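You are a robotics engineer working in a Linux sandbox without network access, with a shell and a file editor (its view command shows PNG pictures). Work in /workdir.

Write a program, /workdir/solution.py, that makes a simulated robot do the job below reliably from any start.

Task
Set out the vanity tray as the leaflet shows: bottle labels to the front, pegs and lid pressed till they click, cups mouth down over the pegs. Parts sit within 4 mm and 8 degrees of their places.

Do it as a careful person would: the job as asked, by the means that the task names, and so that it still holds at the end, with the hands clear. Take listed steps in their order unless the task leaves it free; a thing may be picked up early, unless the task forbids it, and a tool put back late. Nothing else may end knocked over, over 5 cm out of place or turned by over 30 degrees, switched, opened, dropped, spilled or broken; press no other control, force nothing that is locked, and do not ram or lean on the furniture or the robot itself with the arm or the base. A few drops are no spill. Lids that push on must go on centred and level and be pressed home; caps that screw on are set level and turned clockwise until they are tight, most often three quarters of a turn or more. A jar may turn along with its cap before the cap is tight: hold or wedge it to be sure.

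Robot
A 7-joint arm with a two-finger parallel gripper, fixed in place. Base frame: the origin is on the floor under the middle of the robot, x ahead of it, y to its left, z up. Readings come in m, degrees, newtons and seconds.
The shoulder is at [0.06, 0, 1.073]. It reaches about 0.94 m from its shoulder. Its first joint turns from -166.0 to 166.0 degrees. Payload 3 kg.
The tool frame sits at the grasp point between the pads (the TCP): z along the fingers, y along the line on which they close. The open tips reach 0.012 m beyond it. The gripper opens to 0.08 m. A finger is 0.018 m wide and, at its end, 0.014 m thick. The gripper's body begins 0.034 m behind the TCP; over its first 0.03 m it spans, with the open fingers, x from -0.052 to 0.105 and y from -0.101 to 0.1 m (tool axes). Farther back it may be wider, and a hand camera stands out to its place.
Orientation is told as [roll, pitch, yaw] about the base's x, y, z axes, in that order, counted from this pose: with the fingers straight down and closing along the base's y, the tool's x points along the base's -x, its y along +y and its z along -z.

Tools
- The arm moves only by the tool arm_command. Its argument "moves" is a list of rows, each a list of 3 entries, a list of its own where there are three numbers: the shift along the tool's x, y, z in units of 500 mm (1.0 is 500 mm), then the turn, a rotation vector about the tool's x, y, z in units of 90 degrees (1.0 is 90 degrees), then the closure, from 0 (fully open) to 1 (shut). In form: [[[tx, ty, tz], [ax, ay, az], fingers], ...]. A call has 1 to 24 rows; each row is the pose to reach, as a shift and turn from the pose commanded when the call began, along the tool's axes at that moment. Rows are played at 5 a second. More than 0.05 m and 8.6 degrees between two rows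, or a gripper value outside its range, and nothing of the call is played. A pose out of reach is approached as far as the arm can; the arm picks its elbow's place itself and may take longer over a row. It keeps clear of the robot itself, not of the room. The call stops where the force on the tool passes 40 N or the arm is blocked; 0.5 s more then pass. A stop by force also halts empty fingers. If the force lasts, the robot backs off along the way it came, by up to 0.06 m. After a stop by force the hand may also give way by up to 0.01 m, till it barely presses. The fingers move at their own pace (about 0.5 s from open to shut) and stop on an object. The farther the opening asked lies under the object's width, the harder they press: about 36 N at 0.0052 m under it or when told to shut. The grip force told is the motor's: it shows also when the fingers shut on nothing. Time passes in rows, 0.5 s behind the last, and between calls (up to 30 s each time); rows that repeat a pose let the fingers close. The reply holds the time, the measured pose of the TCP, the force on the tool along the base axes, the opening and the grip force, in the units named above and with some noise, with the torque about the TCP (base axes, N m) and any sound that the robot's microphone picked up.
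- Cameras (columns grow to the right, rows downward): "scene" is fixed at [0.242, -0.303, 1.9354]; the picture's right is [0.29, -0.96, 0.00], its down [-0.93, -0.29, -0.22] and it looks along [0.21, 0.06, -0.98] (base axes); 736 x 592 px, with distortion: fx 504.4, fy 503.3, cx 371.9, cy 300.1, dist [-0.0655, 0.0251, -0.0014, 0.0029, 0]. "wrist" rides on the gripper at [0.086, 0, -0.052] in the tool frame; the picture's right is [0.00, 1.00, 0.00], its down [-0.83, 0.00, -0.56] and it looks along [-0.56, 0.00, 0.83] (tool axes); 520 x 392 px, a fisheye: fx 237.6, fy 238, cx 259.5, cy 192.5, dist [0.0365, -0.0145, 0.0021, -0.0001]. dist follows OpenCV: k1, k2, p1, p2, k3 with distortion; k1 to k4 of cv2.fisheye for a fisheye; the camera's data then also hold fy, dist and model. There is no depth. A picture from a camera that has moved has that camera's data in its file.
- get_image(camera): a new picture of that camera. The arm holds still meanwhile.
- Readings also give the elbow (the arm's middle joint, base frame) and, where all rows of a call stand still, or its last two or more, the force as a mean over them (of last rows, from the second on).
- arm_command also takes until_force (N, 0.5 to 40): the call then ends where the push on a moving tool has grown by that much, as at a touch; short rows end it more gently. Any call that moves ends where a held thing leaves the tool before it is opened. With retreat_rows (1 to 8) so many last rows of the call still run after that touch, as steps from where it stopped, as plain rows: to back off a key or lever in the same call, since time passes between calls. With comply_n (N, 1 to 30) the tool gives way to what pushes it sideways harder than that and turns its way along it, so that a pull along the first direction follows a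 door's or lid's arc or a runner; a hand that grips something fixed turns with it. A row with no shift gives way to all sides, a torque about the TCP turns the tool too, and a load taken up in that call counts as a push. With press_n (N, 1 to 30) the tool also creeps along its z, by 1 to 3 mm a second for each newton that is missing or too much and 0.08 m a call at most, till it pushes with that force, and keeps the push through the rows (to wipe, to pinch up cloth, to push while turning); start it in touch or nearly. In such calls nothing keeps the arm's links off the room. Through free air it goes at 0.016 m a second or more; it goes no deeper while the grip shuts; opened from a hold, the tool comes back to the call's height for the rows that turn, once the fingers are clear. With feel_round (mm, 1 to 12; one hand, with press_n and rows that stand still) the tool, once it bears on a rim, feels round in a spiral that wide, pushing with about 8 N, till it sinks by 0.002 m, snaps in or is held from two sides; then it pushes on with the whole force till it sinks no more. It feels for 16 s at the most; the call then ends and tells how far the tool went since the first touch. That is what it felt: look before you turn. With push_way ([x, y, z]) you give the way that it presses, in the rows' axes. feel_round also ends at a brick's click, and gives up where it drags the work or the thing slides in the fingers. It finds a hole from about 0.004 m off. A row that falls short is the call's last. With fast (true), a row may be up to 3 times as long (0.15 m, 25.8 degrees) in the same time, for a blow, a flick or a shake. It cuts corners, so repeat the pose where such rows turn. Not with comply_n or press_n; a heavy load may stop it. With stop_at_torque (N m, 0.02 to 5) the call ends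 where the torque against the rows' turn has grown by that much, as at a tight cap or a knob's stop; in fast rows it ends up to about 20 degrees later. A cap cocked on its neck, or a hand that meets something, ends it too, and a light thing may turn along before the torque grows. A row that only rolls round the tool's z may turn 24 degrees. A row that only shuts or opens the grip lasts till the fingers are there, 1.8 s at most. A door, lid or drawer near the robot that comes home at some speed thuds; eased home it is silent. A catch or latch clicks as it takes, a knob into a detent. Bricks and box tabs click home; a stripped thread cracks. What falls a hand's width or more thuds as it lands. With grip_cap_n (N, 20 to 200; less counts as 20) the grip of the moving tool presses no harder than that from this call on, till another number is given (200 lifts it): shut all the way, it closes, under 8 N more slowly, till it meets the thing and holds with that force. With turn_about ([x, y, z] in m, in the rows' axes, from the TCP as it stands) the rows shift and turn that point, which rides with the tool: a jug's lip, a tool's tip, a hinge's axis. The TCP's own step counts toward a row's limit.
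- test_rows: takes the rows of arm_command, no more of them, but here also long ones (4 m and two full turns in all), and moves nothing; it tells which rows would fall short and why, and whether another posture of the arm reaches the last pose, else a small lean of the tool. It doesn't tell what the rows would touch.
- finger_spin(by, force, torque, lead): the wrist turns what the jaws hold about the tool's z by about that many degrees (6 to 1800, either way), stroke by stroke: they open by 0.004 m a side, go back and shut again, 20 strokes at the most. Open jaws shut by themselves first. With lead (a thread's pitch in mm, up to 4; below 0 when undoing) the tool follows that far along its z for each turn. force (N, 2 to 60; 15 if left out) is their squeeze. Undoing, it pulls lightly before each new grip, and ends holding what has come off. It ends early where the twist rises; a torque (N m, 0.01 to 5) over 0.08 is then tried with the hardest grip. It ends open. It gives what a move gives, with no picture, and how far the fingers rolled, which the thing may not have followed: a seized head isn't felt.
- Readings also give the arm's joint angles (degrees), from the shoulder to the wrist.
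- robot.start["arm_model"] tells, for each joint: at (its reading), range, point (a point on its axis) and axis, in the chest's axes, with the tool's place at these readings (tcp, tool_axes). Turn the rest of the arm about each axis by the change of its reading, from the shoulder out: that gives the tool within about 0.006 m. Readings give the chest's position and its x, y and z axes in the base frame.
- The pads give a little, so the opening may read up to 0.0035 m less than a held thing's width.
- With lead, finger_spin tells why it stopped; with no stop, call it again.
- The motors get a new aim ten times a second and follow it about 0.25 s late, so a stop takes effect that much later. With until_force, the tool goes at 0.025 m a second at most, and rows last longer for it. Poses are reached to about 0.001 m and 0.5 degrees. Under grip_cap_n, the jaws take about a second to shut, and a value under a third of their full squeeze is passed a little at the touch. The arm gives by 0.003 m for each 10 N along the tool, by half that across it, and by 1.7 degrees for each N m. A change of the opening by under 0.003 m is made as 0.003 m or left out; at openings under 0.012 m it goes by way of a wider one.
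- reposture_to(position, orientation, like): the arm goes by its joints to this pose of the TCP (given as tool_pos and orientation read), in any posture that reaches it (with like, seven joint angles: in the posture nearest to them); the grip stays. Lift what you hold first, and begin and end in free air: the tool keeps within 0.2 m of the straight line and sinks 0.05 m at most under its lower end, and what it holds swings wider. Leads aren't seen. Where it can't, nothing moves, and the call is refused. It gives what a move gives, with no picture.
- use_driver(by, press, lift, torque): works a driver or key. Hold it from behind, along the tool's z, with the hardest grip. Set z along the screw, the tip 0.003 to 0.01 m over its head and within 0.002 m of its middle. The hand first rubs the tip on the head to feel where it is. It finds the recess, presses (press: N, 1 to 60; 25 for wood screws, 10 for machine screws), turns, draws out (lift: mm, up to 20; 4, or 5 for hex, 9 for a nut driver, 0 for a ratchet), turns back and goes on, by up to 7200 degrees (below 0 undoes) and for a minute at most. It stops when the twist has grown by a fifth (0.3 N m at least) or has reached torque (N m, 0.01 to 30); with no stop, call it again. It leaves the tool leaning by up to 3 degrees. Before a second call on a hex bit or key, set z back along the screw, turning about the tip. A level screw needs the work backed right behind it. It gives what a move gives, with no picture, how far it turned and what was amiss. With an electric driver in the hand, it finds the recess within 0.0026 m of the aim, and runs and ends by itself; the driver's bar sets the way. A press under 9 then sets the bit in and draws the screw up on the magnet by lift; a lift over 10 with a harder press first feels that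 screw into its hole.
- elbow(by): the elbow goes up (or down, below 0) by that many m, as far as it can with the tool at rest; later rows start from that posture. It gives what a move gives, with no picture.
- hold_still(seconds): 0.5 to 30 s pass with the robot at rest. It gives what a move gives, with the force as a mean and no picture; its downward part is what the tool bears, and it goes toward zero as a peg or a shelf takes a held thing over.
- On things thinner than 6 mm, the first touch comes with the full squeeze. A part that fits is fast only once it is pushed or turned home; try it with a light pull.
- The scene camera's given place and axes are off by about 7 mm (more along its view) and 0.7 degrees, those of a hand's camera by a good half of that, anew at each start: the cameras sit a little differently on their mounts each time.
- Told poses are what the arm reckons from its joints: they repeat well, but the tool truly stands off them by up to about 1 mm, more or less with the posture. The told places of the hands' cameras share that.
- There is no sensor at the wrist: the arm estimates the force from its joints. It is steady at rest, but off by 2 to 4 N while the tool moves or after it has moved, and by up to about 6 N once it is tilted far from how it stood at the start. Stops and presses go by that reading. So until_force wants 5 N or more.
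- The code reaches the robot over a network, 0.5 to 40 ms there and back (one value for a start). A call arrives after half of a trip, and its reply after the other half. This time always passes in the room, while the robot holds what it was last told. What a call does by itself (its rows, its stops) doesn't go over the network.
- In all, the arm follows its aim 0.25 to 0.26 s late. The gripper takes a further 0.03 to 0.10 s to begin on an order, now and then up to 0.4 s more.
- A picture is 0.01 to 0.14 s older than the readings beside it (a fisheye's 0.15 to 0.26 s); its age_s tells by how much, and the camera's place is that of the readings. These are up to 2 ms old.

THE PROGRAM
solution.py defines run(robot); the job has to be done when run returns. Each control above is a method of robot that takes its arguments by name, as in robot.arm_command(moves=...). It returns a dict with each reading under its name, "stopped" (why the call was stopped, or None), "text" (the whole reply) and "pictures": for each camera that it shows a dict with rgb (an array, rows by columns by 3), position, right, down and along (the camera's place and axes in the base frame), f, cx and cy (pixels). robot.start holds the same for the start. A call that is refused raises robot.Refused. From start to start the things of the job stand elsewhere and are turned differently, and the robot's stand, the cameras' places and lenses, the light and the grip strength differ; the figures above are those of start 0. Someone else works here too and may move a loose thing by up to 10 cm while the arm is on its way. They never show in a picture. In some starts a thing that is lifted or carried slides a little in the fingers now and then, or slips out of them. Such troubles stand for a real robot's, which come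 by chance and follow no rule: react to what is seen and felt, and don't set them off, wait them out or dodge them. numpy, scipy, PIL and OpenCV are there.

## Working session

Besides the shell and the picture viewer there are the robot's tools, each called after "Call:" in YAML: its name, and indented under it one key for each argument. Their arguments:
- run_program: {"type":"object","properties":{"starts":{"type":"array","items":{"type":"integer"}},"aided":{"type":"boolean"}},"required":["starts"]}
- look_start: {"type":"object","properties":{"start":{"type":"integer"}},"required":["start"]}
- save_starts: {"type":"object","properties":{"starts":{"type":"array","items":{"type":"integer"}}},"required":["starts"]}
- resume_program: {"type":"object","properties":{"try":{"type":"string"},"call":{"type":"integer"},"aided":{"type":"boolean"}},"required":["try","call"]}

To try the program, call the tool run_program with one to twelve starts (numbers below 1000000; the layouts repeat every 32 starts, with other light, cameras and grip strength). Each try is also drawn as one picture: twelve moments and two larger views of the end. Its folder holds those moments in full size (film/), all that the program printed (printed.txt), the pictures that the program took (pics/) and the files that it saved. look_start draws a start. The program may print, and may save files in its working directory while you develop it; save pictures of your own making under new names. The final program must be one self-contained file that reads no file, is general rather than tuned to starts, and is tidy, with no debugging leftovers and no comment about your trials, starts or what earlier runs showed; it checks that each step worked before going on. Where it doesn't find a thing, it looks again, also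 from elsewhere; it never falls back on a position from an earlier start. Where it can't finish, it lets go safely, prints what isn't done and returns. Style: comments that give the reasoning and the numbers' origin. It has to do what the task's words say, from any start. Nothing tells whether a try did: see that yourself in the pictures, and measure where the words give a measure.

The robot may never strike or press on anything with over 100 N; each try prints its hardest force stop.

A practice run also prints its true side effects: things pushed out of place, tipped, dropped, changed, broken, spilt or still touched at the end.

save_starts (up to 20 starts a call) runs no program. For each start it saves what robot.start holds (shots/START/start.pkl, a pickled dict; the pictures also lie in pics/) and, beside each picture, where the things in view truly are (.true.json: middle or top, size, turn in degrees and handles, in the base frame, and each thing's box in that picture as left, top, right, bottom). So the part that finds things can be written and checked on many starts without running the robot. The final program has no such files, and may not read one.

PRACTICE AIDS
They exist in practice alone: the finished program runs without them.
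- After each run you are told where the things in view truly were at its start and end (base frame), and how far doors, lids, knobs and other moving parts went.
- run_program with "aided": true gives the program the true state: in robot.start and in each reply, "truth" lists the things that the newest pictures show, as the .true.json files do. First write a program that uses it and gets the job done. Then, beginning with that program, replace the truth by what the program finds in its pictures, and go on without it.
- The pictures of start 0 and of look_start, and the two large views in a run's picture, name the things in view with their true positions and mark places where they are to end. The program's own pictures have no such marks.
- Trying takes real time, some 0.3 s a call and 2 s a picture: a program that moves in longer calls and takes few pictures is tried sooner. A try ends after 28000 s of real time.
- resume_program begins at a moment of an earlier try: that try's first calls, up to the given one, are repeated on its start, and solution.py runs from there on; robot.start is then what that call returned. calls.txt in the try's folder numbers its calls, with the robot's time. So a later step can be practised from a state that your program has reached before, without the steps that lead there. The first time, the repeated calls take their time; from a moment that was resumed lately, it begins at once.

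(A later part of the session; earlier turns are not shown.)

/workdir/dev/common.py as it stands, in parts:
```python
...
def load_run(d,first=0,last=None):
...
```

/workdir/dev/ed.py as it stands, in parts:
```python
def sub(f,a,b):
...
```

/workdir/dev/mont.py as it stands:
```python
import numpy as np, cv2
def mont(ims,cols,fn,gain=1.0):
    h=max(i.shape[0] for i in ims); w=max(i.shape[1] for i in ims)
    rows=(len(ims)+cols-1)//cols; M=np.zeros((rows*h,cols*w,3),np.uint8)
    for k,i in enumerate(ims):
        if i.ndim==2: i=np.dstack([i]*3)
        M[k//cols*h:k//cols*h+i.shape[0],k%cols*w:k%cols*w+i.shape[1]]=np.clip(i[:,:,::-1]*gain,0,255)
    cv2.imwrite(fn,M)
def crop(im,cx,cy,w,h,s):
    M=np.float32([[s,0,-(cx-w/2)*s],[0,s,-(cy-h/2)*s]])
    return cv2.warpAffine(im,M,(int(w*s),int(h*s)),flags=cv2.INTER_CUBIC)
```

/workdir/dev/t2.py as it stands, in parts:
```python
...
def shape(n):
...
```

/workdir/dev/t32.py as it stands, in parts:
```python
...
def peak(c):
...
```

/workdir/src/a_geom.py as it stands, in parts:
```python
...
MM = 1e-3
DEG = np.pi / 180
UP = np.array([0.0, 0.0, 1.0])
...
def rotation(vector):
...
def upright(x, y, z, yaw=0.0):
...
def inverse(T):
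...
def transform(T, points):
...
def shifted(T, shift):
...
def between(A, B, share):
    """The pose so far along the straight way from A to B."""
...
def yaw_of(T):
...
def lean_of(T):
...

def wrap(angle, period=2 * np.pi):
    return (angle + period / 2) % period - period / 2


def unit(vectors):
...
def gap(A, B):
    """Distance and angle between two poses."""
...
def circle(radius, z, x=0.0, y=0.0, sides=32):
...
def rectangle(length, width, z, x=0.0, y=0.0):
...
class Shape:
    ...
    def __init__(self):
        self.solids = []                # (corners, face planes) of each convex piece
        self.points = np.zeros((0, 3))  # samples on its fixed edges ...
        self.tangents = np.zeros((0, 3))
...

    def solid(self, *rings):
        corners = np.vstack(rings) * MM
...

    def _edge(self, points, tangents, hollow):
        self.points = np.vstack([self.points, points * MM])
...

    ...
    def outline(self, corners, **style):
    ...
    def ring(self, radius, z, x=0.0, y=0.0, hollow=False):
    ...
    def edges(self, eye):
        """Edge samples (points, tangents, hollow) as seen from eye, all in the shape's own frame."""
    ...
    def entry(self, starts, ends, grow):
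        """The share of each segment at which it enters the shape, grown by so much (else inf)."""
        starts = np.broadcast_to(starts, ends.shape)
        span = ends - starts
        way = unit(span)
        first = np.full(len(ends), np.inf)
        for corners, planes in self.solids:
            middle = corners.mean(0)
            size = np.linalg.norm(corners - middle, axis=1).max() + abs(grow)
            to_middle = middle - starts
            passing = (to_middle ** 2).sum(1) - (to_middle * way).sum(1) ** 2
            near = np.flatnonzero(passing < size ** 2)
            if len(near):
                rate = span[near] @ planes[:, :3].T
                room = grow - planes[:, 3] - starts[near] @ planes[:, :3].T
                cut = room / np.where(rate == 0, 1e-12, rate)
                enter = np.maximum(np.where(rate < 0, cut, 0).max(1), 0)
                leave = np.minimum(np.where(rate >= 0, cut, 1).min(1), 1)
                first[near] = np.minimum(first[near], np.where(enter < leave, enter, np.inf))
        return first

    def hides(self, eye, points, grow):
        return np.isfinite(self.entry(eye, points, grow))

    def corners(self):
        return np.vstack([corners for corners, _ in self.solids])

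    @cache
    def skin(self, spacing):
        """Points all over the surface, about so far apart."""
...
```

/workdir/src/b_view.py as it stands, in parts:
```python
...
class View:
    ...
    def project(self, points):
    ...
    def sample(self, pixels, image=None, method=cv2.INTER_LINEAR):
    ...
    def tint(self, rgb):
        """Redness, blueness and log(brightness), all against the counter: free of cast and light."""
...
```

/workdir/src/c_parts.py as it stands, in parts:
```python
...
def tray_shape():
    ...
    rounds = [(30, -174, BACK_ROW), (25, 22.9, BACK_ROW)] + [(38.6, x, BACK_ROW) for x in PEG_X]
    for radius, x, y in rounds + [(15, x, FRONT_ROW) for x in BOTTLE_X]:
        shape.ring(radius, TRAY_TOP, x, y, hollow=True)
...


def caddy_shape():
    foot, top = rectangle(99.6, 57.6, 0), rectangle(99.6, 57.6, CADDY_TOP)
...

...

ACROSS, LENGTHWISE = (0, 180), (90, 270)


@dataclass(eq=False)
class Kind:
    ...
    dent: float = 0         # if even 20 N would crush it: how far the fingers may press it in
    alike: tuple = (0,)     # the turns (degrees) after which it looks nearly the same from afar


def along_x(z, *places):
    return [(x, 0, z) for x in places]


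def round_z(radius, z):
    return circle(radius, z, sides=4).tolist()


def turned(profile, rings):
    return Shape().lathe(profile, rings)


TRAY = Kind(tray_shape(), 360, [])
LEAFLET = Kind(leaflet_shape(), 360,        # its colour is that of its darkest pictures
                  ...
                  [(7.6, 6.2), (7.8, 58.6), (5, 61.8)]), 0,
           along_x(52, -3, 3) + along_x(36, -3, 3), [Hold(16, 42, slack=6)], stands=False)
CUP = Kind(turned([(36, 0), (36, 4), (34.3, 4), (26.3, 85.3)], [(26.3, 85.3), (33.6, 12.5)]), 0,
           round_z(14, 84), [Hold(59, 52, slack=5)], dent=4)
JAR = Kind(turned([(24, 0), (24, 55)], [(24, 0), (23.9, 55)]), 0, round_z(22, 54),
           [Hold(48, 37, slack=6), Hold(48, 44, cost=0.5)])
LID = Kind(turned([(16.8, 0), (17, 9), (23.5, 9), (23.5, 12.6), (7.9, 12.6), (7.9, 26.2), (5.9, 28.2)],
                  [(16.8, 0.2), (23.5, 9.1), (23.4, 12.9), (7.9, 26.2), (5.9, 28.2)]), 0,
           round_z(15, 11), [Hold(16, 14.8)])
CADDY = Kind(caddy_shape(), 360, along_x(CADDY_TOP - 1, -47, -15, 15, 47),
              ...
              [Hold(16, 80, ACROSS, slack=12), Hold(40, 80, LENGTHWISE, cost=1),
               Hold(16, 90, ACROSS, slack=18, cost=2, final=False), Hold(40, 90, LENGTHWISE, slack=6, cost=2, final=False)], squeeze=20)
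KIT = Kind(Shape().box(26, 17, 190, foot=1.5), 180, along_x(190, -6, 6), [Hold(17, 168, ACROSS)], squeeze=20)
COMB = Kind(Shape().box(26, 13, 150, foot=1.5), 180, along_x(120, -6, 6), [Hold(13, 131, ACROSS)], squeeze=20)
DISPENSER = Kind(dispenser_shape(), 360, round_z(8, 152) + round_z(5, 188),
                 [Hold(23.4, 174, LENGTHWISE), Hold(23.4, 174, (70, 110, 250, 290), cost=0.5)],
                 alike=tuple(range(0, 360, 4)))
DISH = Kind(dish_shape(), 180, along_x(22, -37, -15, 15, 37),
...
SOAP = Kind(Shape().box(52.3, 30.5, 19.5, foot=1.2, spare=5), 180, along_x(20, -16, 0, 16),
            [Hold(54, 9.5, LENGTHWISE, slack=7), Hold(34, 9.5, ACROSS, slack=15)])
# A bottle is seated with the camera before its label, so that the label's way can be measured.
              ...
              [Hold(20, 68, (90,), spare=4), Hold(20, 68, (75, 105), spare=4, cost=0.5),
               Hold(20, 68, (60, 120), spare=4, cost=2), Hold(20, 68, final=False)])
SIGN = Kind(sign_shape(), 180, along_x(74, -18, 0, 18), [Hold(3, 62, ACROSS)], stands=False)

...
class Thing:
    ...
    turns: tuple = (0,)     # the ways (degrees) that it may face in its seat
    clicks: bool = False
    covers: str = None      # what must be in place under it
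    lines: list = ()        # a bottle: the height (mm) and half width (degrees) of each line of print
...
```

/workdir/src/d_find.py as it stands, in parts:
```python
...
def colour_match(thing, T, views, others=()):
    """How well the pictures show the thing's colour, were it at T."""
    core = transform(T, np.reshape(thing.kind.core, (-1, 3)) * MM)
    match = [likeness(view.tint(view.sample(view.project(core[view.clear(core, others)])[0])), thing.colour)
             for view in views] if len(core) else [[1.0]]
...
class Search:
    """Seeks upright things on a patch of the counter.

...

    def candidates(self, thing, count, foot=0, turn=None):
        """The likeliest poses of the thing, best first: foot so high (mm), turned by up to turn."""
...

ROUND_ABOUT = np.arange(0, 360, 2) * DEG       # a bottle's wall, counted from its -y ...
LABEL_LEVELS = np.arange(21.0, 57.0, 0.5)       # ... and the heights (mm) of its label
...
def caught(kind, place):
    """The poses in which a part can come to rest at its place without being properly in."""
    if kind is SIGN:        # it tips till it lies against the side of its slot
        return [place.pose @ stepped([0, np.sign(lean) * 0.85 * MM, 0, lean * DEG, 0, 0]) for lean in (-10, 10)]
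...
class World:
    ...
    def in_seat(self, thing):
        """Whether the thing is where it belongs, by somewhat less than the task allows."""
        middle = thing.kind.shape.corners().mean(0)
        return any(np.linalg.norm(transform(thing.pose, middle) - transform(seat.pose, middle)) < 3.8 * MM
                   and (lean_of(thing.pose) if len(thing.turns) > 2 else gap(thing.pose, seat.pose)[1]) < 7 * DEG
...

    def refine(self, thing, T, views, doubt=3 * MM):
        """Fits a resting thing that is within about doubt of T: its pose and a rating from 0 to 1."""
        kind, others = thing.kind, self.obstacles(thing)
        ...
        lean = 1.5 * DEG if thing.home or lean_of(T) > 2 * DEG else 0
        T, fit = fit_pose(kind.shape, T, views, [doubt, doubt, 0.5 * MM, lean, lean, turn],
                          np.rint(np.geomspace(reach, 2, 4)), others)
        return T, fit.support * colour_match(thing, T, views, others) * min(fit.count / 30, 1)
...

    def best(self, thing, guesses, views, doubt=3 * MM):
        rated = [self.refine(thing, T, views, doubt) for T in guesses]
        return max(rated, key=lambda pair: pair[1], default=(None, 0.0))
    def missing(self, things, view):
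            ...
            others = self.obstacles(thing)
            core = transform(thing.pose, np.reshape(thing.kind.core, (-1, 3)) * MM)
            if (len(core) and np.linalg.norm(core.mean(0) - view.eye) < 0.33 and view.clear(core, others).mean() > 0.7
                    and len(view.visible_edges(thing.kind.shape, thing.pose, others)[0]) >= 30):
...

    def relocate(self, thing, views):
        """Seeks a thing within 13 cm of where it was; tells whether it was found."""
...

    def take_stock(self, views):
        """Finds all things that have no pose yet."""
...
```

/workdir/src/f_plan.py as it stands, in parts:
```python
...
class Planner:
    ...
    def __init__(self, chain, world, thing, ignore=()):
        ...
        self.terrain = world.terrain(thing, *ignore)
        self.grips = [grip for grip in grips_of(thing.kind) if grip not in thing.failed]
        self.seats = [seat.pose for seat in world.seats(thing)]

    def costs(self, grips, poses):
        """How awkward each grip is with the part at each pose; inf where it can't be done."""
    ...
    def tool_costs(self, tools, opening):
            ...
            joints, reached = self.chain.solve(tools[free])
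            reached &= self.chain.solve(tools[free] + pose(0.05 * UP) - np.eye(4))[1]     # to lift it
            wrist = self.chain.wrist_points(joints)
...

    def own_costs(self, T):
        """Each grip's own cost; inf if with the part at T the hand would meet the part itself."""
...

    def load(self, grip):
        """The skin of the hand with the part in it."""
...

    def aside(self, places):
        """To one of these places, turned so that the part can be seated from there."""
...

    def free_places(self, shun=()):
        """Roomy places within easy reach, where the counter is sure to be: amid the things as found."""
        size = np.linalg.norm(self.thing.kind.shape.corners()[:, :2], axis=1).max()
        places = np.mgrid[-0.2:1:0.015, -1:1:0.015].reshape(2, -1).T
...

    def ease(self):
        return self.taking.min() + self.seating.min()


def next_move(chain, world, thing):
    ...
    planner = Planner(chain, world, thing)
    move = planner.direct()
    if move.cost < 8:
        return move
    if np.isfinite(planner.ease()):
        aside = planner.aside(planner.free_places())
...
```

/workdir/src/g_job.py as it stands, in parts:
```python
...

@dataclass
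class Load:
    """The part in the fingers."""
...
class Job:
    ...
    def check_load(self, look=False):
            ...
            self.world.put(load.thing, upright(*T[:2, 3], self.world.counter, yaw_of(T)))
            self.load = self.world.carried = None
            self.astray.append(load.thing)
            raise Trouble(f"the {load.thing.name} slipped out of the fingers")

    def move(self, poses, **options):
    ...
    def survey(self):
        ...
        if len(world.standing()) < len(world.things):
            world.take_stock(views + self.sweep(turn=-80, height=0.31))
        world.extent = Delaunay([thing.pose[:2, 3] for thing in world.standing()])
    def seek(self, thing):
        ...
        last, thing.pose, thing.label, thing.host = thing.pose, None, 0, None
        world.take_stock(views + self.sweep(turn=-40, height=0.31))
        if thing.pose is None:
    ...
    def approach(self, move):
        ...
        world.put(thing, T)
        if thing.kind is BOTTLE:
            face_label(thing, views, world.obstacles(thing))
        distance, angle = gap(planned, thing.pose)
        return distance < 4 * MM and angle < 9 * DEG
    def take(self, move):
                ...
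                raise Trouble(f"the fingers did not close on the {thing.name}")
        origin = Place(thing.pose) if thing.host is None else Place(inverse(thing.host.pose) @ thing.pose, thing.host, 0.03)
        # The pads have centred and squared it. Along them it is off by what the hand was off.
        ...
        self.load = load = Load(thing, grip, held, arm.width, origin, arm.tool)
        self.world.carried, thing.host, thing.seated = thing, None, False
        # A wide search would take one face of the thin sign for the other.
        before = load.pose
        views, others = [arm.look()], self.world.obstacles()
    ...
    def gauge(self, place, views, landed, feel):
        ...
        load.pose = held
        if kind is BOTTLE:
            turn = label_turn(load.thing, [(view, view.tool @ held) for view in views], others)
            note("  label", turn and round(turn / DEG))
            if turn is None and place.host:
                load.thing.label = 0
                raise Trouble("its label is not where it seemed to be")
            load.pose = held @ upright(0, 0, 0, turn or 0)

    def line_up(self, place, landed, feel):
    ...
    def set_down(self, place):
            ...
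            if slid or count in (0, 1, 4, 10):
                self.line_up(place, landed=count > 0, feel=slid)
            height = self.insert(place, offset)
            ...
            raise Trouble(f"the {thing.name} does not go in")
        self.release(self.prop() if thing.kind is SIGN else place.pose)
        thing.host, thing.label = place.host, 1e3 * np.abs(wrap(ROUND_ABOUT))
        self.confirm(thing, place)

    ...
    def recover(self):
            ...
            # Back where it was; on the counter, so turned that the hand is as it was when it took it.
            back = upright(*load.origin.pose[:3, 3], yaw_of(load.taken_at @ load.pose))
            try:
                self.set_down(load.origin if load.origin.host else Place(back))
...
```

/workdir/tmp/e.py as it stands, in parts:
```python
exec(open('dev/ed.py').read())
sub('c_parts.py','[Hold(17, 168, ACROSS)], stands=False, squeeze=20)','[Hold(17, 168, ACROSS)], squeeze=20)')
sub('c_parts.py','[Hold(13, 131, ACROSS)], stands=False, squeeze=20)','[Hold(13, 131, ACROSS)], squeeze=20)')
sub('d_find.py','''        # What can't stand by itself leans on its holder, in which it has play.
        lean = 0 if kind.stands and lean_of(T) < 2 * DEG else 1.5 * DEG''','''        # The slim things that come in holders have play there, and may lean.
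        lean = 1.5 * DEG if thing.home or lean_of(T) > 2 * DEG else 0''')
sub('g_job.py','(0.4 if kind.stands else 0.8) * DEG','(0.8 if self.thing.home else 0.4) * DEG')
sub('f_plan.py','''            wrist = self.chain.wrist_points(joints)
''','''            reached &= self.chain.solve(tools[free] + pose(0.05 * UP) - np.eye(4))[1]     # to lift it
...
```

```bash
cd /workdir && python3 - <<'EOF'
import pickle,numpy as np
np.set_printoptions(precision=3,suppress=True,linewidth=170)
for d in ('024_start12','024_start15'):
    L=pickle.load(open(f'/workdir/runs/{d}/log.pkl','rb'))
    for i,(n,kw,o) in enumerate(L['calls']):
        if 'left the tool' in (o.get('stopped') or '') and len(kw['moves'])>2:
            p=[c[2] for c in L['calls'][:i] if 'clock' in c[2]][-1]
            prev=[m for m in L['pics'] if m['call']<=i][-1]
            print(d,i,prev['holding'],'rows',len(kw['moves']),'t',p['clock'],o['clock'],p['tool_pos'],o['tool_pos'],o['stopped'][:40],o.get('heard'),o['width'])
            if prev['holding'] in('soap','shampoo'):
                nxt=[m for m in L['pics'] if m['call']>i][1]
                for t in nxt['truth']:
                    if prev['holding'] in t['name']: print('   ',t)
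print({t['name'] for m in L['pics'] for t in m['truth']})
EOF
```

```text
024_start12 161 lid rows 22 t 276.0 278.8 [0.8357, -0.0016, 0.766] [0.808, 0.1394, 0.874] stopped in row 10: the held thing left t None 0.0
024_start15 371 soap rows 24 t 584.7 588.7 [0.1301, 0.6357, 0.7634] [0.2522, 0.5311, 0.8882] stopped in row 16: the held thing left t None 0.0
    {'name': 'china soap dish', 'centre': [0.346, 0.367, 0.761], 'size': [0.082, 0.056, 0.022], 'yaw': -45.0, 'tilt': 0, 'foot_top_z': [0.75, 0.772]}
    {'name': 'lavender soap', 'centre': [0.306, 0.491, 0.75], 'size': [0.054, 0.034, 0.02], 'yaw': 30.0, 'tilt': 180, 'foot_top_z': [0.74, 0.76]}
024_start15 430 shampoo rows 24 t 679.0 680.6 [0.5275, -0.0258, 0.8217] [0.5276, 0.002, 0.8464] stopped in row 4: the held thing left th None 0.0
    {'name': 'shampoo miniature', 'centre': [0.529, -0.025, 0.781], 'size': [0.028, 0.028, 0.083], 'yaw': 112.0, 'tilt': 0, 'foot_top_z': [0.74, 0.823]}
{'cotton pad jar', 'cotton bud carton', 'hand wash dispenser', 'comb carton', 'shampoo miniature', 'welcome sign', 'orange dental kit', 'shower gel miniature', 'body lotion miniature', 'teal dental kit', 'amenity caddy', 'rinse cup', 'conditioner miniature', 'lavender soap', 'shower cap carton', 'china soap dish'}
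```

```bash
cd /workdir && cat > dev/t35.py <<'EOF'
exec(open('/workdir/dev/common.py').read())
L,V=load_run('/workdir/runs/024_start13'); W=World()
rows=[]
for n,(l,w,h,z0) in {'yellow carton':(40,16,100,0),'pink carton':(40,16,100,0),'teal kit':(26,17,190,0),'orange kit':(26,17,190,0),'comb':(26,13,150,0),'sign':(60,3,80,0)}.items():
    th=W.things[n]; ims=[]
    for k in range(4):
        a,b=(l,w) if k%2==0 else (w,l)
        X,Z=np.meshgrid(np.arange(-a/2-2,a/2+2,0.4),np.arange(h+3,-3,-0.4))
        P=np.stack([X,0*X-b/2,Z],-1)*MM@rotation(k*90*DEG*UP).T
        best=(0,None)
        for v in V:
            T=v.meta['poses'][n]
            if v.meta['holding']==n: T=v.tool@v.meta['held']
            if T is None: continue
            p=transform(T,P[::12,::6].reshape(-1,3)); oth=[(W.things[q].kind.shape,pp) for q,pp in v.meta['poses'].items() if q!=n and pp is not None]
            nrm=T[:3,:3]@rotation(k*90*DEG*UP)@[0,-1,0]; s=v.eye-p.mean(0)
            q=max(nrm@unit(s),0)/(s@s)
            if q>best[0]:
                q*=v.clear(p,oth).mean()**3
                if q>best[0]: best=(q,v,T)
        if best[1] is None: continue
        _,v,T=best; im=(v.sample(v.project(transform(T,P))[0],v.rgb,cv2.INTER_CUBIC)/v.white*220).clip(0,255).astype(np.uint8)
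        ims.append(np.pad(im,((0,500-len(im)),(2,2),(0,0))))
    rows.append(np.hstack(ims))
a,b=np.hstack(rows[:2]+rows[5:]),np.hstack(rows[2:5]); a=a[:280]
w=max(a.shape[1],b.shape[1]); cv2.imwrite('/workdir/tmp/a.png',np.vstack([np.pad(x,((0,0),(0,w-x.shape[1]),(0,0))) for x in (a,b)])[:,:,::-1])
EOF
python3 dev/t35.py
```

```text
(no output)
```

View /workdir/tmp/a.png

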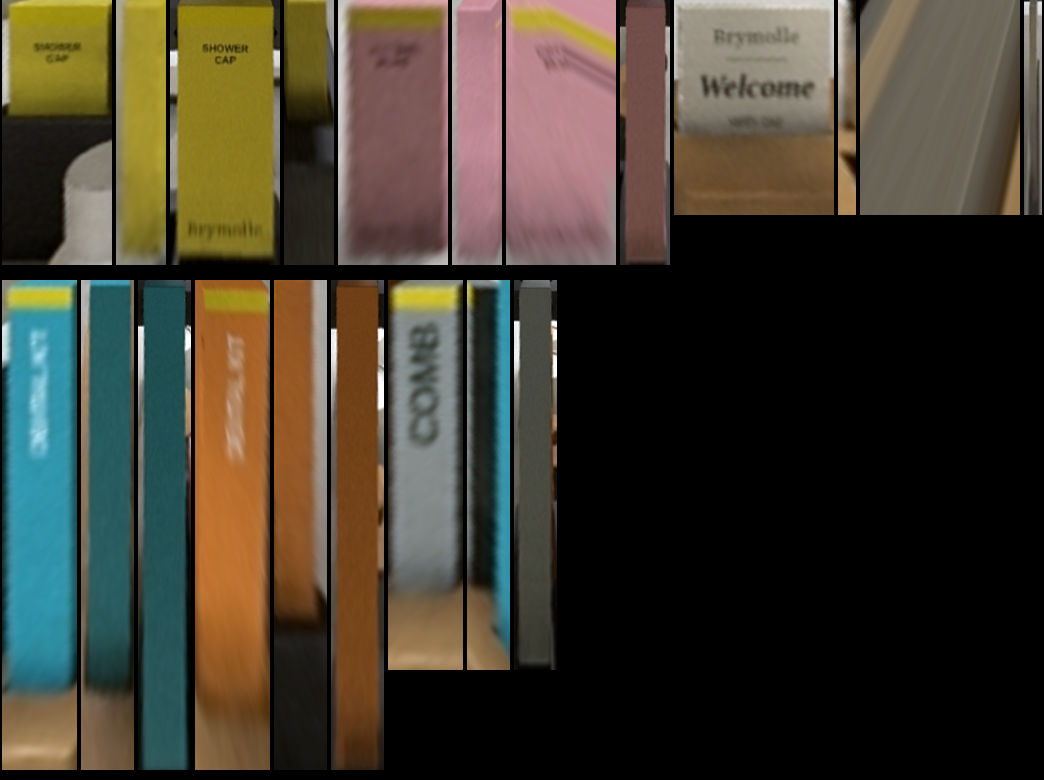

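```bash
cd /workdir && mkdir -p bak && cp -r src bak/src_024b && cat dev/ed.py && python3 - <<'EOF'
exec(open('dev/ed.py').read())
# ---- shapes with pockets
sub('a_geom.py','''        self.solids = []                # (corners, face planes) of each convex piece
''','''        self.solids = []                # (corners, face planes) of each convex piece ...
        self.pockets = []               # ... and of each one that is cut out of them
''')
between('a_geom.py','    def solid(self, *rings):','    def _edge(','''    def solid(self, *rings, cut=False):
        corners = np.vstack(rings) * MM
        planes = np.unique(ConvexHull(corners).equations.round(6), axis=0)
        (self.pockets if cut else self.solids).append((corners, planes))
        return self

''')
between('a_geom.py','''        starts = np.broadcast_to(starts, ends.shape)''','    def hides(','''        starts = np.broadcast_to(starts, ends.shape)
        span = ends - starts
        way = unit(span)

        def crossings(pieces, grow):
            for corners, planes in pieces:
                middle = corners.mean(0)
                size = np.linalg.norm(corners - middle, axis=1).max() + abs(grow)
                to_middle = middle - starts
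                passing = (to_middle ** 2).sum(1) - (to_middle * way).sum(1) ** 2
                near = np.flatnonzero(passing < size ** 2)
                if len(near):
                    rate = span[near] @ planes[:, :3].T
                    room = grow - planes[:, 3] - starts[near] @ planes[:, :3].T
                    cut = room / np.where(rate == 0, 1e-12, rate)
                    enter = np.maximum(np.where(rate < 0, cut, 0).max(1), 0)
                    yield near, enter, np.minimum(np.where(rate >= 0, cut, 1).min(1), 1)

        first = np.full(len(ends), np.inf)
        for near, enter, leave in crossings(self.solids, grow):
            first[near] = np.minimum(first[near], np.where(enter < leave, enter, np.inf))
        for near, enter, leave in crossings(self.pockets, -grow):
            within = (enter <= first[near]) & (first[near] < leave)
            first[near[within]] = np.where(leave < 1, leave, np.inf)[within]
        return first

''')
sub('a_geom.py','''def wrap(angle''','''def lying(T):
    return lean_of(T) > 45 * DEG


def wrap(angle''')
between('c_parts.py','''    for radius, x, y in rounds + [(15''','def caddy_shape','''    levels = (TRAY_FLOOR, TRAY_TOP + 5)
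    for radius, x, y in rounds + [(15, x, FRONT_ROW) for x in BOTTLE_X]:
        shape.ring(radius, TRAY_TOP, x, y, hollow=True)
        shape.solid(*(circle(radius, z, x, y, sides=12) for z in levels), cut=True)
    for length, width, x, y in [(102.2, 60.2, -74, BACK_ROW), (84.2, 58.2, -164, FRONT_ROW),
                                (62, 4.7, *SLOT)]:
        shape.outline(rectangle(length, width, TRAY_TOP, x, y), hollow=True, spacing=4)
        shape.solid(*(rectangle(length, width, z, x, y) for z in levels), cut=True)
    return shape


''')
sub('c_parts.py','''    alike: tuple = (0,)     # the turns (degrees) after which it looks nearly the same from afar
''','''    alike: tuple = (0,)     # the turns (degrees) after which it looks nearly the same from afar
    lies: tuple = ()        # how it can lie once it has fallen over: tipped and spun by so many degrees
    waists: tuple = ()      # the places (mm) along its axis where it can be gripped then

    def colour_points(self, T):
        """Where its colour shows when it is at T."""
        points = np.outer(self.waists, UP) if lying(T) and self.waists else self.core
        return transform(T, np.reshape(points, (-1, 3)) * MM)

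    def resting(self, tip=0, spin=0, level=0):
        """Its pose over the origin: spun about its axis, tipped towards x, and borne at this level (mm)."""
        T = pose(axes=rotation((0, tip * DEG, 0)) @ rotation(spin * DEG * UP))
        corners = transform(T, self.shape.corners())
        low, high = corners.min(0), corners.max(0)
        return shifted(T, (-(low[0] + high[0]) / 2, 0, level * MM - low[2]))
''')
sub('c_parts.py','''ACROSS, LENGTHWISE = (0, 180), (90, 270)
''','''ACROSS, LENGTHWISE = (0, 180), (90, 270)
ON_SIDE, ON_A_FACE = ((90, 0),), ((90, 90), (90, 0))
''')
sub('c_parts.py','[Hold(16, 42, slack=6)], stands=False)','[Hold(16, 42, slack=6)], stands=False,\n           lies=ON_SIDE, waists=(53, 46, 30))')
sub('c_parts.py','[Hold(59, 52, slack=5)], dent=4)','[Hold(59, 52, slack=5)], dent=4, lies=((96.8, 0),), waists=(62, 50))')
sub('c_parts.py','Hold(48, 44, cost=0.5)])','Hold(48, 44, cost=0.5)], lies=ON_SIDE, waists=(46, 30))')
sub('c_parts.py','[Hold(16, 14.8)])','[Hold(16, 14.8)], lies=((139, 0),), waists=(10.8,))')
sub('c_parts.py','slack=6, cost=2, final=False)], squeeze=20)','slack=6, cost=2, final=False)],\n              squeeze=20, lies=ON_A_FACE, waists=(88, 70, 55, 40))')
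sub('c_parts.py','[Hold(17, 168, ACROSS)], squeeze=20)','[Hold(17, 168, ACROSS)], squeeze=20,\n           lies=ON_A_FACE, waists=(176, 150, 105, 80, 50))')
sub('c_parts.py','[Hold(13, 131, ACROSS)], squeeze=20)','[Hold(13, 131, ACROSS)], squeeze=20,\n            lies=ON_A_FACE, waists=(137, 110, 75, 45))')
sub('c_parts.py','alike=tuple(range(0, 360, 4)))','alike=tuple(range(0, 360, 4)), lies=ON_SIDE, waists=(104, 85, 12))')
sub('c_parts.py','Hold(34, 9.5, ACROSS, slack=15)])','Hold(34, 9.5, ACROSS, slack=15),\n             Hold(34, 12.5, ACROSS, slack=15, cost=3)])')
sub('c_parts.py','Hold(20, 68, final=False)])','Hold(20, 68, final=False)],\n              lies=ON_SIDE, waists=(76, 12))')
sub('c_parts.py','[Hold(3, 62, ACROSS)], stands=False)','[Hold(3, 62, ACROSS)], stands=False,\n            lies=((90, 90),), waists=(72, 56, 20))')
sub('c_parts.py','''    clicks: bool = False
''','''    clicks: bool = False    # whether it has to be pressed home ...
    clicked: bool = False   # ... and whether that has been heard
''')

# ---- search
sub('d_find.py','''    core = transform(T, np.reshape(thing.kind.core, (-1, 3)) * MM)
    match =''','''    core = thing.kind.colour_points(T)
    match =''')
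sub('d_find.py','''"""Seeks upright things on a patch of the counter.''','''"""Seeks things on a patch of the counter.''')
between('d_find.py','    def candidates(self, thing','ROUND_ABOUT = ','''    def scan(self, thing, rest, turn):
        """Slides and turns the resting thing over the patch: the (score, pose) of each peak."""
        kind, eye = thing.kind, transform(inverse(rest), 0.4 * UP)
        points, tangents, _ = kind.shape.edges(eye)
        tangents = tangents @ rest[:3, :3].T
        crown = np.flatnonzero(~kind.shape.hides(eye, points, -0.4 * MM) & (np.abs(tangents[:, 2]) < 0.7))
        crown = crown[::len(crown) // 90 + 1]
        points, tangents, core = transform(rest, points[crown]), tangents[crown], kind.colour_points(rest)
        size = np.linalg.norm(points[:, :2], axis=1).max()
        turn = turn or (np.pi if lying(rest) else kind.period * DEG / 2)
        yaws = np.arange(-turn, turn, 1.5 * self.cell / size) if turn else [0.0]
        pad = int(size / self.cell) + 3
        rows, columns = self.grid.shape[:2]

        def padded(image):
            return np.pad(cv2.GaussianBlur(image.astype(np.float32), (0, 0), 0.7), pad)

        def windows(images, samples):
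            corners = (np.rint(samples[:, :2] / self.cell).astype(int) + pad).tolist()
            return [image[row:row + rows, column:column + columns] for image, (column, row) in zip(images, corners)]

        def at_levels(samples, make):
            levels = [3 * round(z / MM / 3) for z in samples[:, 2]]
            images = {z: padded(make(*self.plane(z))) for z in set(levels)}
            return [images[z] for z in levels]

        real, imaginary = (at_levels(points, lambda edges, _: part(edges)) for part in (np.real, np.imag))
        colours = at_levels(core, lambda _, tints: likeness(tints, thing.colour) ** 0.5)
        best, best_yaw = np.full((rows, columns), -1.0, np.float32), np.zeros((rows, columns))
        for yaw in yaws:
            axes = rotation(yaw * UP).T
            x, y, _ = (tangents @ axes).T
            score = np.zeros((rows, columns), np.float32)
            for images, factors in ((real, y * y - x * x), (imaginary, -2 * x * y)):
                for window, factor in zip(windows(images, points @ axes), factors / len(points)):
                    cv2.scaleAdd(window, factor, score, score)
            if len(core):
                score *= sum(windows(colours, core @ axes)) / len(core)
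            best_yaw[score > best] = yaw
            best = np.maximum(best, score)
        peaks = np.argwhere((best == cv2.dilate(best, np.ones((7, 7), np.uint8))) & (best > 0.01))
        peaks = sorted(map(tuple, peaks), key=lambda at: -best[at])[:20]
        return [(best[at], self.frame @ upright(*self.grid[at], best_yaw[at]) @ rest) for at in peaks]

    def candidates(self, thing, count, rests=(np.eye(4),), turn=None):
        """The likeliest poses of the thing, resting in one of these ways and turned by up to turn."""
        peaks = [peak for rest in rests for peak in self.scan(thing, rest, turn)]
        return [T for _, T in sorted(peaks, key=lambda peak: -peak[0])[:count]]


def ways_to_rest(kind):
    """The poses in which a thing may be found over a point of the counter, in groups by likelihood."""
    yield [kind.resting()] * kind.stands
    if kind.holds:
        on_tray = (TRAY_FLOOR, TRAY_TOP)
        yield [kind.resting(*lie) for lie in kind.lies]
        yield [kind.resting(*lie, level) for lie in kind.lies + ((0, 0),) * kind.stands for level in on_tray]
        # With one end up on something, in steps that the search can tell apart.
        length = kind.shape.corners()[:, 2].max() / MM
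        slopes = np.degrees(np.arcsin(np.arange(12, min(0.7 * length, 110), 12) / length))
        yield [kind.resting(tip + side * slope, spin, level) for tip, spin in kind.lies[:1]
               for slope in slopes for side in (-1, 1) for level in (0, TRAY_TOP - 4)]


def top_first(kind, T, views, others):
    """A lying box's pose, turned end for end if need be: its name is printed near its top."""
    width, thickness, length = np.ptp(kind.shape.corners(), axis=0)
    marks = np.zeros(2)
    for view, side in product(views, (-1, 1)):
        across, along = np.meshgrid(np.linspace(-0.35, 0.35, 15) * width, np.linspace(0.76, 0.85, 9) * length)
        ends = transform(T, [np.stack([across, 0 * across + side * thickness / 2, z], -1)
                             for z in (along, length - along)])
        sight = view.eye - ends.mean((0, 1, 2))
        if view.clear(ends[:, ::4, ::7].reshape(-1, 3), others).all():
            weight = max(side * T[:3, 1] @ unit(sight) - 0.2, 0) / (sight @ sight)
            marks += weight * view.tint(view.sample(view.project(ends)[0]))[..., 2].std(2).mean(1)
    note("   marks", marks)
    return T if marks[0] >= marks[1] else T @ pose(length * UP, rotation((0, np.pi, 0)))


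''')
sub('d_find.py','''    if kind is SIGN:        # it tips''','''    if kind is SIGN and place.host:     # it tips''')
sub('d_find.py','''    def refine(self, thing, T, views, doubt=3 * MM):
        """Fits a resting thing that is within about doubt of T: its pose and a rating from 0 to 1."""''','''    def refine(self, thing, T, views, doubt=3 * MM, free=False):
        """Fits a resting thing that is within about doubt of T: its pose and a rating from 0 to 1.
        If free, its height and lean are as doubtful as its place."""''')
sub('d_find.py','''        T, fit = fit_pose(kind.shape, T, views, [doubt, doubt, 0.5 * MM, lean, lean, turn],
                          np.rint(np.geomspace(reach, 2, 4)), others)''','''        height, lean = (doubt, 5 * DEG) if free else (0.5 * MM, lean)
        T, fit = fit_pose(kind.shape, T, views, [doubt, doubt, height, lean, lean, turn],
                          np.rint(np.geomspace(reach, 2, 4 + 3 * free)), others)''')
sub('d_find.py','''    def best(self, thing, guesses, views, doubt=3 * MM):
        rated = [self.refine(thing, T, views, doubt) for T in guesses]''','''    def best(self, thing, guesses, views, doubt=3 * MM, free=False):
        rated = [self.refine(thing, T, views, doubt, free) for T in guesses]''')
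sub('d_find.py','''            core = transform(thing.pose, np.reshape(thing.kind.core, (-1, 3)) * MM)
            if (len(core)''','''            core = thing.kind.colour_points(thing.pose)
            if (len(core)''')
between('d_find.py','    def relocate(self','    def take_stock','''    def home(self, thing):
        holder, x, z = thing.home
        return Place(pose((x * MM, 0, z * MM)), self.things[holder], 0.03)

    def search_for(self, thing, search, doubt, groups=4):
        """The best pose on the patch, and its rating. The odder the pose, the more it has to show."""
        best, guesses = (None, 0.0), []
        for oddness, rests in zip(0.04 * np.arange(groups), ways_to_rest(thing.kind)):
            new = [T for T in search.candidates(thing, 12, rests) if self.vacant(thing, T)][:8]
            T, rating = self.best(thing, new, search.views, doubt)
            note(f"   search {thing.name} {oddness:.2f} {len(rests)} {rating:.2f}")
            best, guesses = max(best, (T, rating - oddness), key=lambda pair: pair[1]), guesses + new[:3]
            if best[1] > 2 * SURE:
                return best
        if groups > 2 and thing.kind.holds:     # it may be propped on a rim or another part
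            T, rating = self.best(thing, guesses + [best[0]] * (best[0] is not None), search.views, doubt, free=True)
            note(f"   search free {rating:.2f}")
            best = max(best, (T, rating - 0.12), key=lambda pair: pair[1])
        return best

    def read_marks(self, thing, views):
        """Settles what its form leaves open: how a bottle's label faces, or which end of a box is up."""
        if lying(thing.pose):
            if thing.kind.lies and not thing.kind.shape.cones:
                thing.pose = top_first(thing.kind, thing.pose, views, self.obstacles(thing))
        elif thing.kind is BOTTLE and not thing.seated:
            face_label(thing, views, self.obstacles(thing))

    def relocate(self, thing, views):
        """Seeks a thing within 13 cm of where it was; tells whether it was found."""
        kind, last, host = thing.kind, thing.pose, thing.host
        size = np.linalg.norm(kind.shape.corners()[:, :2], axis=1).max()
        doubt = max(3 * MM, size / 40)
        T, rating = self.refine(thing, last, views, doubt)
        note(f"   relocate {thing.name} there {rating:.2f}")
        if rating < (FOUND if host else 2 * SURE):
            patch = (0.28 + max(2 * size, kind.shape.corners()[:, 2].max()),) * 2
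            search = Search(views, upright(*last[:2, 3], self.counter), patch,
                            np.clip(size / 25, 2.5 * MM, 5 * MM), self.obstacles(thing))
            options = [(T, rating, host), (*self.search_for(thing, search, doubt), None)]
            # It may have fallen back into its holder, or into its seat.
            for place in ([self.home(thing)] if thing.home else []) + (self.seats(thing)[:1] if thing.seat else []):
                if place.host.pose is not None and gap(place.pose, last)[0] < 0.1:
                    options.append((*self.best(thing, [place.pose] + caught(kind, place), views, 1.5 * MM), place.host))
            T, rating, host = max(options, key=lambda option: option[1])
            note(f"   relocate {thing.name} {rating:.2f}", (T[:3, 3] - thing.pose[:3, 3]) * 1000, round(lean_of(T) / DEG))
            if rating < SURE:
                return False
        if not (lying(T) or lying(last)):
            # Of the turns that look alike, the nearest: what stands in the thing has not changed sides.
            turn = yaw_of(T) - yaw_of(last)
            T = T @ upright(0, 0, 0, (wrap(turn, kind.period * DEG) if kind.period else 0) - turn)
        if gap(T, last)[0] > 4 * MM:
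            thing.seated, thing.clicked, thing.label = False, False, 0
        thing.host = host if host is not thing.host or gap(T, last)[0] < 4 * MM else None
        self.put(thing, T)
        self.read_marks(thing, views)
        return True

''')
between('d_find.py','    def take_stock',None,'''    def take_stock(self, views, fallen=False):
        """Finds all things that have no pose yet; if fallen, they may also be lying on the counter."""
        def settle(thing, T, rating):
            if rating < 0.3: note("found", thing.name, round(rating, 2))
            if rating > (SURE if T is not None and lying(T) else FOUND):
                thing.pose = T
                self.read_marks(thing, views)

        leaflet = self.things["leaflet"]
        if leaflet.pose is None:    # it stands behind the tray, facing the front
            search = Search(views, self.tray.pose @ pose((0.1, 0.25, 0)), (1.0, 0.4), 5 * MM, self.obstacles())
            settle(leaflet, *self.best(leaflet, search.candidates(leaflet, 3, turn=35 * DEG), views, 8 * MM))
        # White things show faintly on the white counter, so they are sought once the rest is masked.
        for white in (False, True):
            search = Search(views, self.tray.pose @ pose((0, 0.03, 0)), (1.36, 0.66), 2.5 * MM, self.obstacles())
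            for thing in self.things.values():
                if thing.pose is None and thing is not leaflet and (thing.colour == WHITE) == white:
                    home = thing.home and self.home(thing)
                    if home and home.host.pose is not None:
                        settle(thing, *self.refine(thing, home.pose, views, (0.2 if thing.kind is SIGN else 2) * MM))
                        thing.host = None if thing.pose is None else home.host
                    if thing.pose is None:
                        settle(thing, *self.search_for(thing, search, 3 * MM, groups=1 + fallen))
''')

# ---- planning
sub('f_plan.py','''@dataclass
class Move:''','''def grips_lying(kind, T, terrain):
    """Grips across a part that lies at T. One with the hand tilted far towards the part's top can
    stand it up, which tilts the hand as far the other way."""
    closing = unit(np.cross(UP, T[:3, 2])) if kind.shape.cones else min(T[:3, :2].T, key=lambda axis: abs(axis[2]))
    up = unit(UP - closing[2] * closing)
    axes = np.stack([np.cross(closing, up), closing, up], 1)
    grips = []
    for waist in kind.waists:
        middle = transform(T, waist * MM * UP)
        outside = transform(inverse(T), (middle + 0.1 * closing)[None])
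        width = 200 * (1 - kind.shape.entry(outside, waist * MM * UP[None], 0)[0])
        # What stands well is first stood on the counter, and then seated with a proper grip.
        hold = Hold(width, 0, final=not kind.stands or kind in (KIT, COMB))
        for yaw, tilt in product((0, np.pi), np.radians(range(-64, 65, 4))):
            grip = Grip(pose(middle, axes @ tool_axes(yaw, tilt)), hold, 0)
            # The hand stays off the counter, but the tips' lowest corner must get under the part's middle.
            rise = max(1.2 * MM - terrain.headroom(transform(grip.tool, gripper_skin(grip.opening)), 4), 0)
            bite = (12 * np.cos(tilt) + 9 * abs(np.sin(tilt))) * MM - rise
            if bite > (0 if kind is SIGN else 3 * MM):
                grips.append(Grip(inverse(T) @ shifted(grip.tool, rise * UP), hold, (rise / (6 * MM)) ** 2))
    return grips


@dataclass
class Move:''')
between('f_plan.py','''        self.grips = [grip for grip in grips_of(thing.kind)''','    def costs(self','''        self.grips = [grip for grip in self.grips_at(thing.pose)
                      if not any(np.allclose(grip.tool, failed.tool, atol=2 * MM) for failed in thing.failed)]
        self.seats = [seat.pose for seat in world.seats(thing)]

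    def grips_at(self, T):
        return grips_lying(self.thing.kind, T, self.terrain) if lying(T) else grips_of(self.thing.kind)

''')
sub('f_plan.py','''            reached &= self.chain.solve(tools[free] + pose(0.05 * UP) - np.eye(4))[1]     # to lift it''','''            reached &= self.chain.solve(pose(0.05 * UP) @ tools[free])[1]       # to lift it''')
between('f_plan.py','    def own_costs(self','    def load(self','''    def own_costs(self, grips, T):
        """Each grip's own cost; inf if with the part at T the hand would meet the part itself."""
        itself = Terrain([(self.thing.kind.shape, T)], 0)
        return np.array([grip.cost if itself.headroom(transform(T @ grip.tool, gripper_skin(grip.opening)), 2) > 0
                         else np.inf for grip in grips])

    def leaving(self, grips, goals):
        """How awkward each grip is with the part at each of these goals, which differ only in place and turn."""
        return self.costs(grips, goals) + np.where(np.isfinite(self.own_costs(grips, goals[0])), 0, np.inf)[:, None]

    def seating_with(self, grips):
        costs = np.full((len(grips), len(self.seats)), np.inf)
        final = np.flatnonzero([grip.hold.final for grip in grips])
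        costs[final] = self.leaving([grips[i] for i in final], self.seats)
        return costs

    @cached_property
    def taking(self):
        return self.costs(self.grips, [self.thing.pose])[:, 0] + self.own_costs(self.grips, self.thing.pose)

    @cached_property
    def seating(self):
        return self.seating_with(self.grips)

''')
between('f_plan.py','    def aside(self, places):','    def free_places(','''    def spots(self, places, rest):
        return [upright(*place, self.world.counter, yaw) @ rest for place in places for yaw in np.arange(12) * 30 * DEG]

    def aside(self, places, rest=np.eye(4)):
        """To one of these places, resting so, and turned so that the next carry is easy."""
        kind = self.thing.kind
        if not (len(places) and (kind.stands or lying(rest))):
            return NO_MOVE
        spots = self.spots(places, rest)
        again = self.grips_at(spots[0])
        onward = self.seating_with(again).min(1, initial=np.inf)
        if lying(rest) and kind.stands:
            onward = np.minimum(onward, 4 + self.leaving(again, self.spots(places[:1], np.eye(4))).min(1))
        onward += self.own_costs(again, spots[0])
        second = onward.argsort()[:8]
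        # If the seat is hemmed in for now, any turn will do.
        later = (self.costs([again[i] for i in second], spots) + onward[second, None]).min(0, initial=20)
        able = self.taking + np.where(np.isfinite(self.leaving(self.grips, spots[:12]).min(1)), 0, 50) * lying(self.thing.pose)
        first = able.argsort()[:8]
        grips = [self.grips[i] for i in first]
        cost, grip, j = self.cheapest(self.taking[first, None] + self.leaving(grips, spots) + later, grips, spots)
        # What comes in a holder stands on the counter only just.
        return Move(cost + 4 * bool(self.thing.home), self.thing, grip, Place(spots[j]))

''')
sub('f_plan.py','''    def free_places(self, shun=()):
        """Roomy places within easy reach, where the counter is sure to be: amid the things as found."""
        size = np.linalg.norm(self.thing.kind.shape.corners()[:, :2], axis=1).max()''','''    def free_places(self, shun=(), rest=np.eye(4)):
        """Roomy places within easy reach, where the counter is sure to be: amid the things as found."""
        size = np.linalg.norm(transform(rest, self.thing.kind.shape.corners())[:, :2], axis=1).max()''')
sub('f_plan.py','''    def ease(self):
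        return self.taking.min() + self.seating.min()
''','''    def rescue(self):
        """For a part that has fallen over: straight to its seat, or stood up, or else laid where there is room."""
        kind, T = self.thing.kind, self.thing.pose
        move = min(self.direct(), self.aside(self.free_places()), key=lambda move: move.cost)
        if move.grip is None and kind.lies:
            # Of the ways in which it can lie, the one that has the same side up.
            rest = max((kind.resting(tip, spin + turn) for tip, spin in kind.lies
                        for turn in (range(0, 360, 2) if kind.shape.cones else (0, 180))),
                       key=lambda rest: rest[2, :3] @ T[2, :3])
            move = self.aside(self.free_places(rest=rest), rest)
        return move

    def ease(self):
        return self.taking.min(initial=np.inf) + (0 if lying(self.thing.pose) else self.seating.min())
''')
sub('f_plan.py','''    move = planner.direct()
    if move.cost < 8:
        return move
    if np.isfinite(planner.ease()):''','''    move = planner.rescue() if lying(thing.pose) else planner.direct()
    if move.cost < (np.inf if lying(thing.pose) else 8):
        return move
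    if np.isfinite(planner.ease()) and not lying(thing.pose):''')

# ---- job
sub('g_job.py','''        if thing.kind is BOTTLE:
            face_label(thing, views, world.obstacles(thing))
        distance''','''        world.read_marks(thing, views)
        distance''')
sub('g_job.py','''        world.take_stock(views + self.sweep(turn=-40, height=0.31))''','''        world.take_stock(views + self.sweep(turn=-40, height=0.31), fallen=True)''')
sub('g_job.py','''            world.take_stock(views + self.sweep(turn=-80, height=0.31))''','''            world.take_stock(views + self.sweep(turn=-80, height=0.31))''')
sub('g_job.py','''thing, None, False
        # A wide''','''thing, None, False
        thing.clicked = False
        # A wide''')
sub('g_job.py','''            if turn is None and place.host:
                load.thing.label = 0
                raise Trouble("its label is not where it seemed to be")
            load.pose = held @ upright(0, 0, 0, turn or 0)
''','''            if turn is not None:
                load.pose, load.thing.label = held @ upright(0, 0, 0, turn), 1e3 * np.abs(wrap(ROUND_ABOUT))
            elif place.host:
                load.thing.label = 0
                raise Trouble("its label is not where it seemed to be")
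''')
sub('g_job.py','''        if kind is BOTTLE:
            turn = label_turn(load''','''        if kind is BOTTLE and not lying(load.origin.pose):
            turn = label_turn(load''')
sub('g_job.py','''        self.release(self.prop() if thing.kind is SIGN else place.pose)
        thing.host, thing.label = place.host, 1e3 * np.abs(wrap(ROUND_ABOUT))
''','''        thing.host, thing.clicked = place.host, arm.clicked
        self.release(self.prop() if thing.kind is SIGN and place.host else place.pose)
''')
sub('g_job.py','self.line_up(place, landed=count > 0, feel=slid)','self.line_up(place, landed=count > 0 or lying(self.load.origin.pose), feel=slid)')
sub('g_job.py','''        if thing.kind is BOTTLE:
            turn = label_turn(thing''','''        if thing.kind is BOTTLE and place.host:
            turn = label_turn(thing''')
sub('g_job.py','''            back = upright(*load.origin.pose[:3, 3], yaw_of(load.taken_at @ load.pose))
''','''            back = load.taken_at @ load.pose
            back = back if lying(back) else upright(*load.origin.pose[:3, 3], yaw_of(back))
''')
sub('g_job.py','''            self.load = self.world.carried = None
            self.astray.append(load.thing)
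            raise''','''            self.load = self.world.carried = None
            load.thing.label = 0
            self.astray.append(load.thing)
            raise''')
sub('g_job.py','''        origin = Place(thing.pose) if''','''        origin = Place(thing.pose) if''')
sub('d_find.py','''        middle = thing.kind.shape.corners().mean(0)
        return any(''','''        middle = thing.kind.shape.corners().mean(0)
        return (thing.clicked or not thing.clicks) and any(''')
EOF
cat dev/t13.py; cat dev/t14.py; cat dev/only.py
```

```text
def sub(f,a,b):
    f='/workdir/src/'+f; s=open(f).read(); assert s.count(a)==1,(f,s.count(a),a); open(f,'w').write(s.replace(a,b))
def between(f,a,b,new):
    f='/workdir/src/'+f; s=open(f).read(); i=s.index(a); j=s.index(b,i) if b else len(s); open(f,'w').write(s[:i]+new+s[j:])
exec(open('/workdir/dev/common.py').read())
for n in map(int,sys.argv[1:]):
    L,V=load_run(SURVEYS[n],0,14); tr=truth_of(L); t0=time.time()
    N=[]; note=lambda *w:N.append(w)
    W=World(); W.tray.pose=L['tray']; W.counter=L['counter']; W.take_stock(V)
    bad=[]
    for th in W.things.values():
        if th.pose is None: bad.append(th.name+' MISSING'); continue
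        e=truth_err(th,tr)
        if e and (np.linalg.norm(e[0][:2])>3.5 or abs(e[1])>5 or th.name=='conditioner') and 'peg' not in th.name: bad.append('%s %.0fmm %.0fdeg %.1f'%(th.name,np.linalg.norm(e[0][:2]),e[1],getattr(th,'lead',0)))
    print(n,'%.0fs'%(time.time()-t0),bad,'low:',[(w[1],float('%.2f'%w[2])) for w in N if w[2]<0.36])
    pickle.dump(({k:t.pose for k,t in W.things.items()},W.counter,L['start']),open(f'tmp/world{n}.pkl','wb'))
exec(open('/workdir/dev/common.py').read())
def world_of(n):
    poses,counter,start=pickle.load(open(f'tmp/world{n}.pkl','rb'))
    W=World(); W.counter=counter; ch=Chain(start)
    tr=truth_of(pickle.load(open(SURVEYS[n]+'/log.pkl','rb')))
    for k,T in poses.items():
        th=W.things[k]; th.pose=T
        if th.kind is BOTTLE: th.pose=T@upright(0,0,0,-truth_err(th,tr)[1]*DEG)
    W.extent=Delaunay([t.pose[:2,3] for t in W.things.values()])
    return W,ch
def plan_all(W,ch,until=None):
    out=[]
    for th in W.things.values():
        if not th.seat: continue
        if th.name==until: break
        for k in range(5):
            m=next_move(ch,W,th)
            if m.grip is None: out.append('%s NONE'%th.name); th.pose=W.seats(th)[0].pose; break
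            if m.place.host is None:
                out.append('[%s: %s aside %.1f t%.0f]'%(th.name,m.thing.name,m.cost,tool_angles(m.grip.tool)[1]/DEG)); m.thing.pose=m.place.pose; continue
            if m.cost>6.6 or k: out.append('%s %.1f t%.0f'%(th.name,m.cost,tool_angles(m.grip.tool)[1]/DEG))
            th.pose=m.place.pose; break
        th.seated=True
    return out
if __name__=='__main__' and len(sys.argv)>1:
  for n in map(int,sys.argv[1:]):
    t0=time.time(); W,ch=world_of(n); out=plan_all(W,ch)
    print(n,'%.0fs'%(time.time()-t0),'r=%.2f'%ch.polar(W.tray.pose[:3,3])[1],'; '.join(out).replace('aside','a'))
import sys
s=open('/workdir/solution.py').read()
open('/workdir/solution.py','w').write(s.replace('_ONLY = []','_ONLY = %r'%sys.argv[1:]))
```

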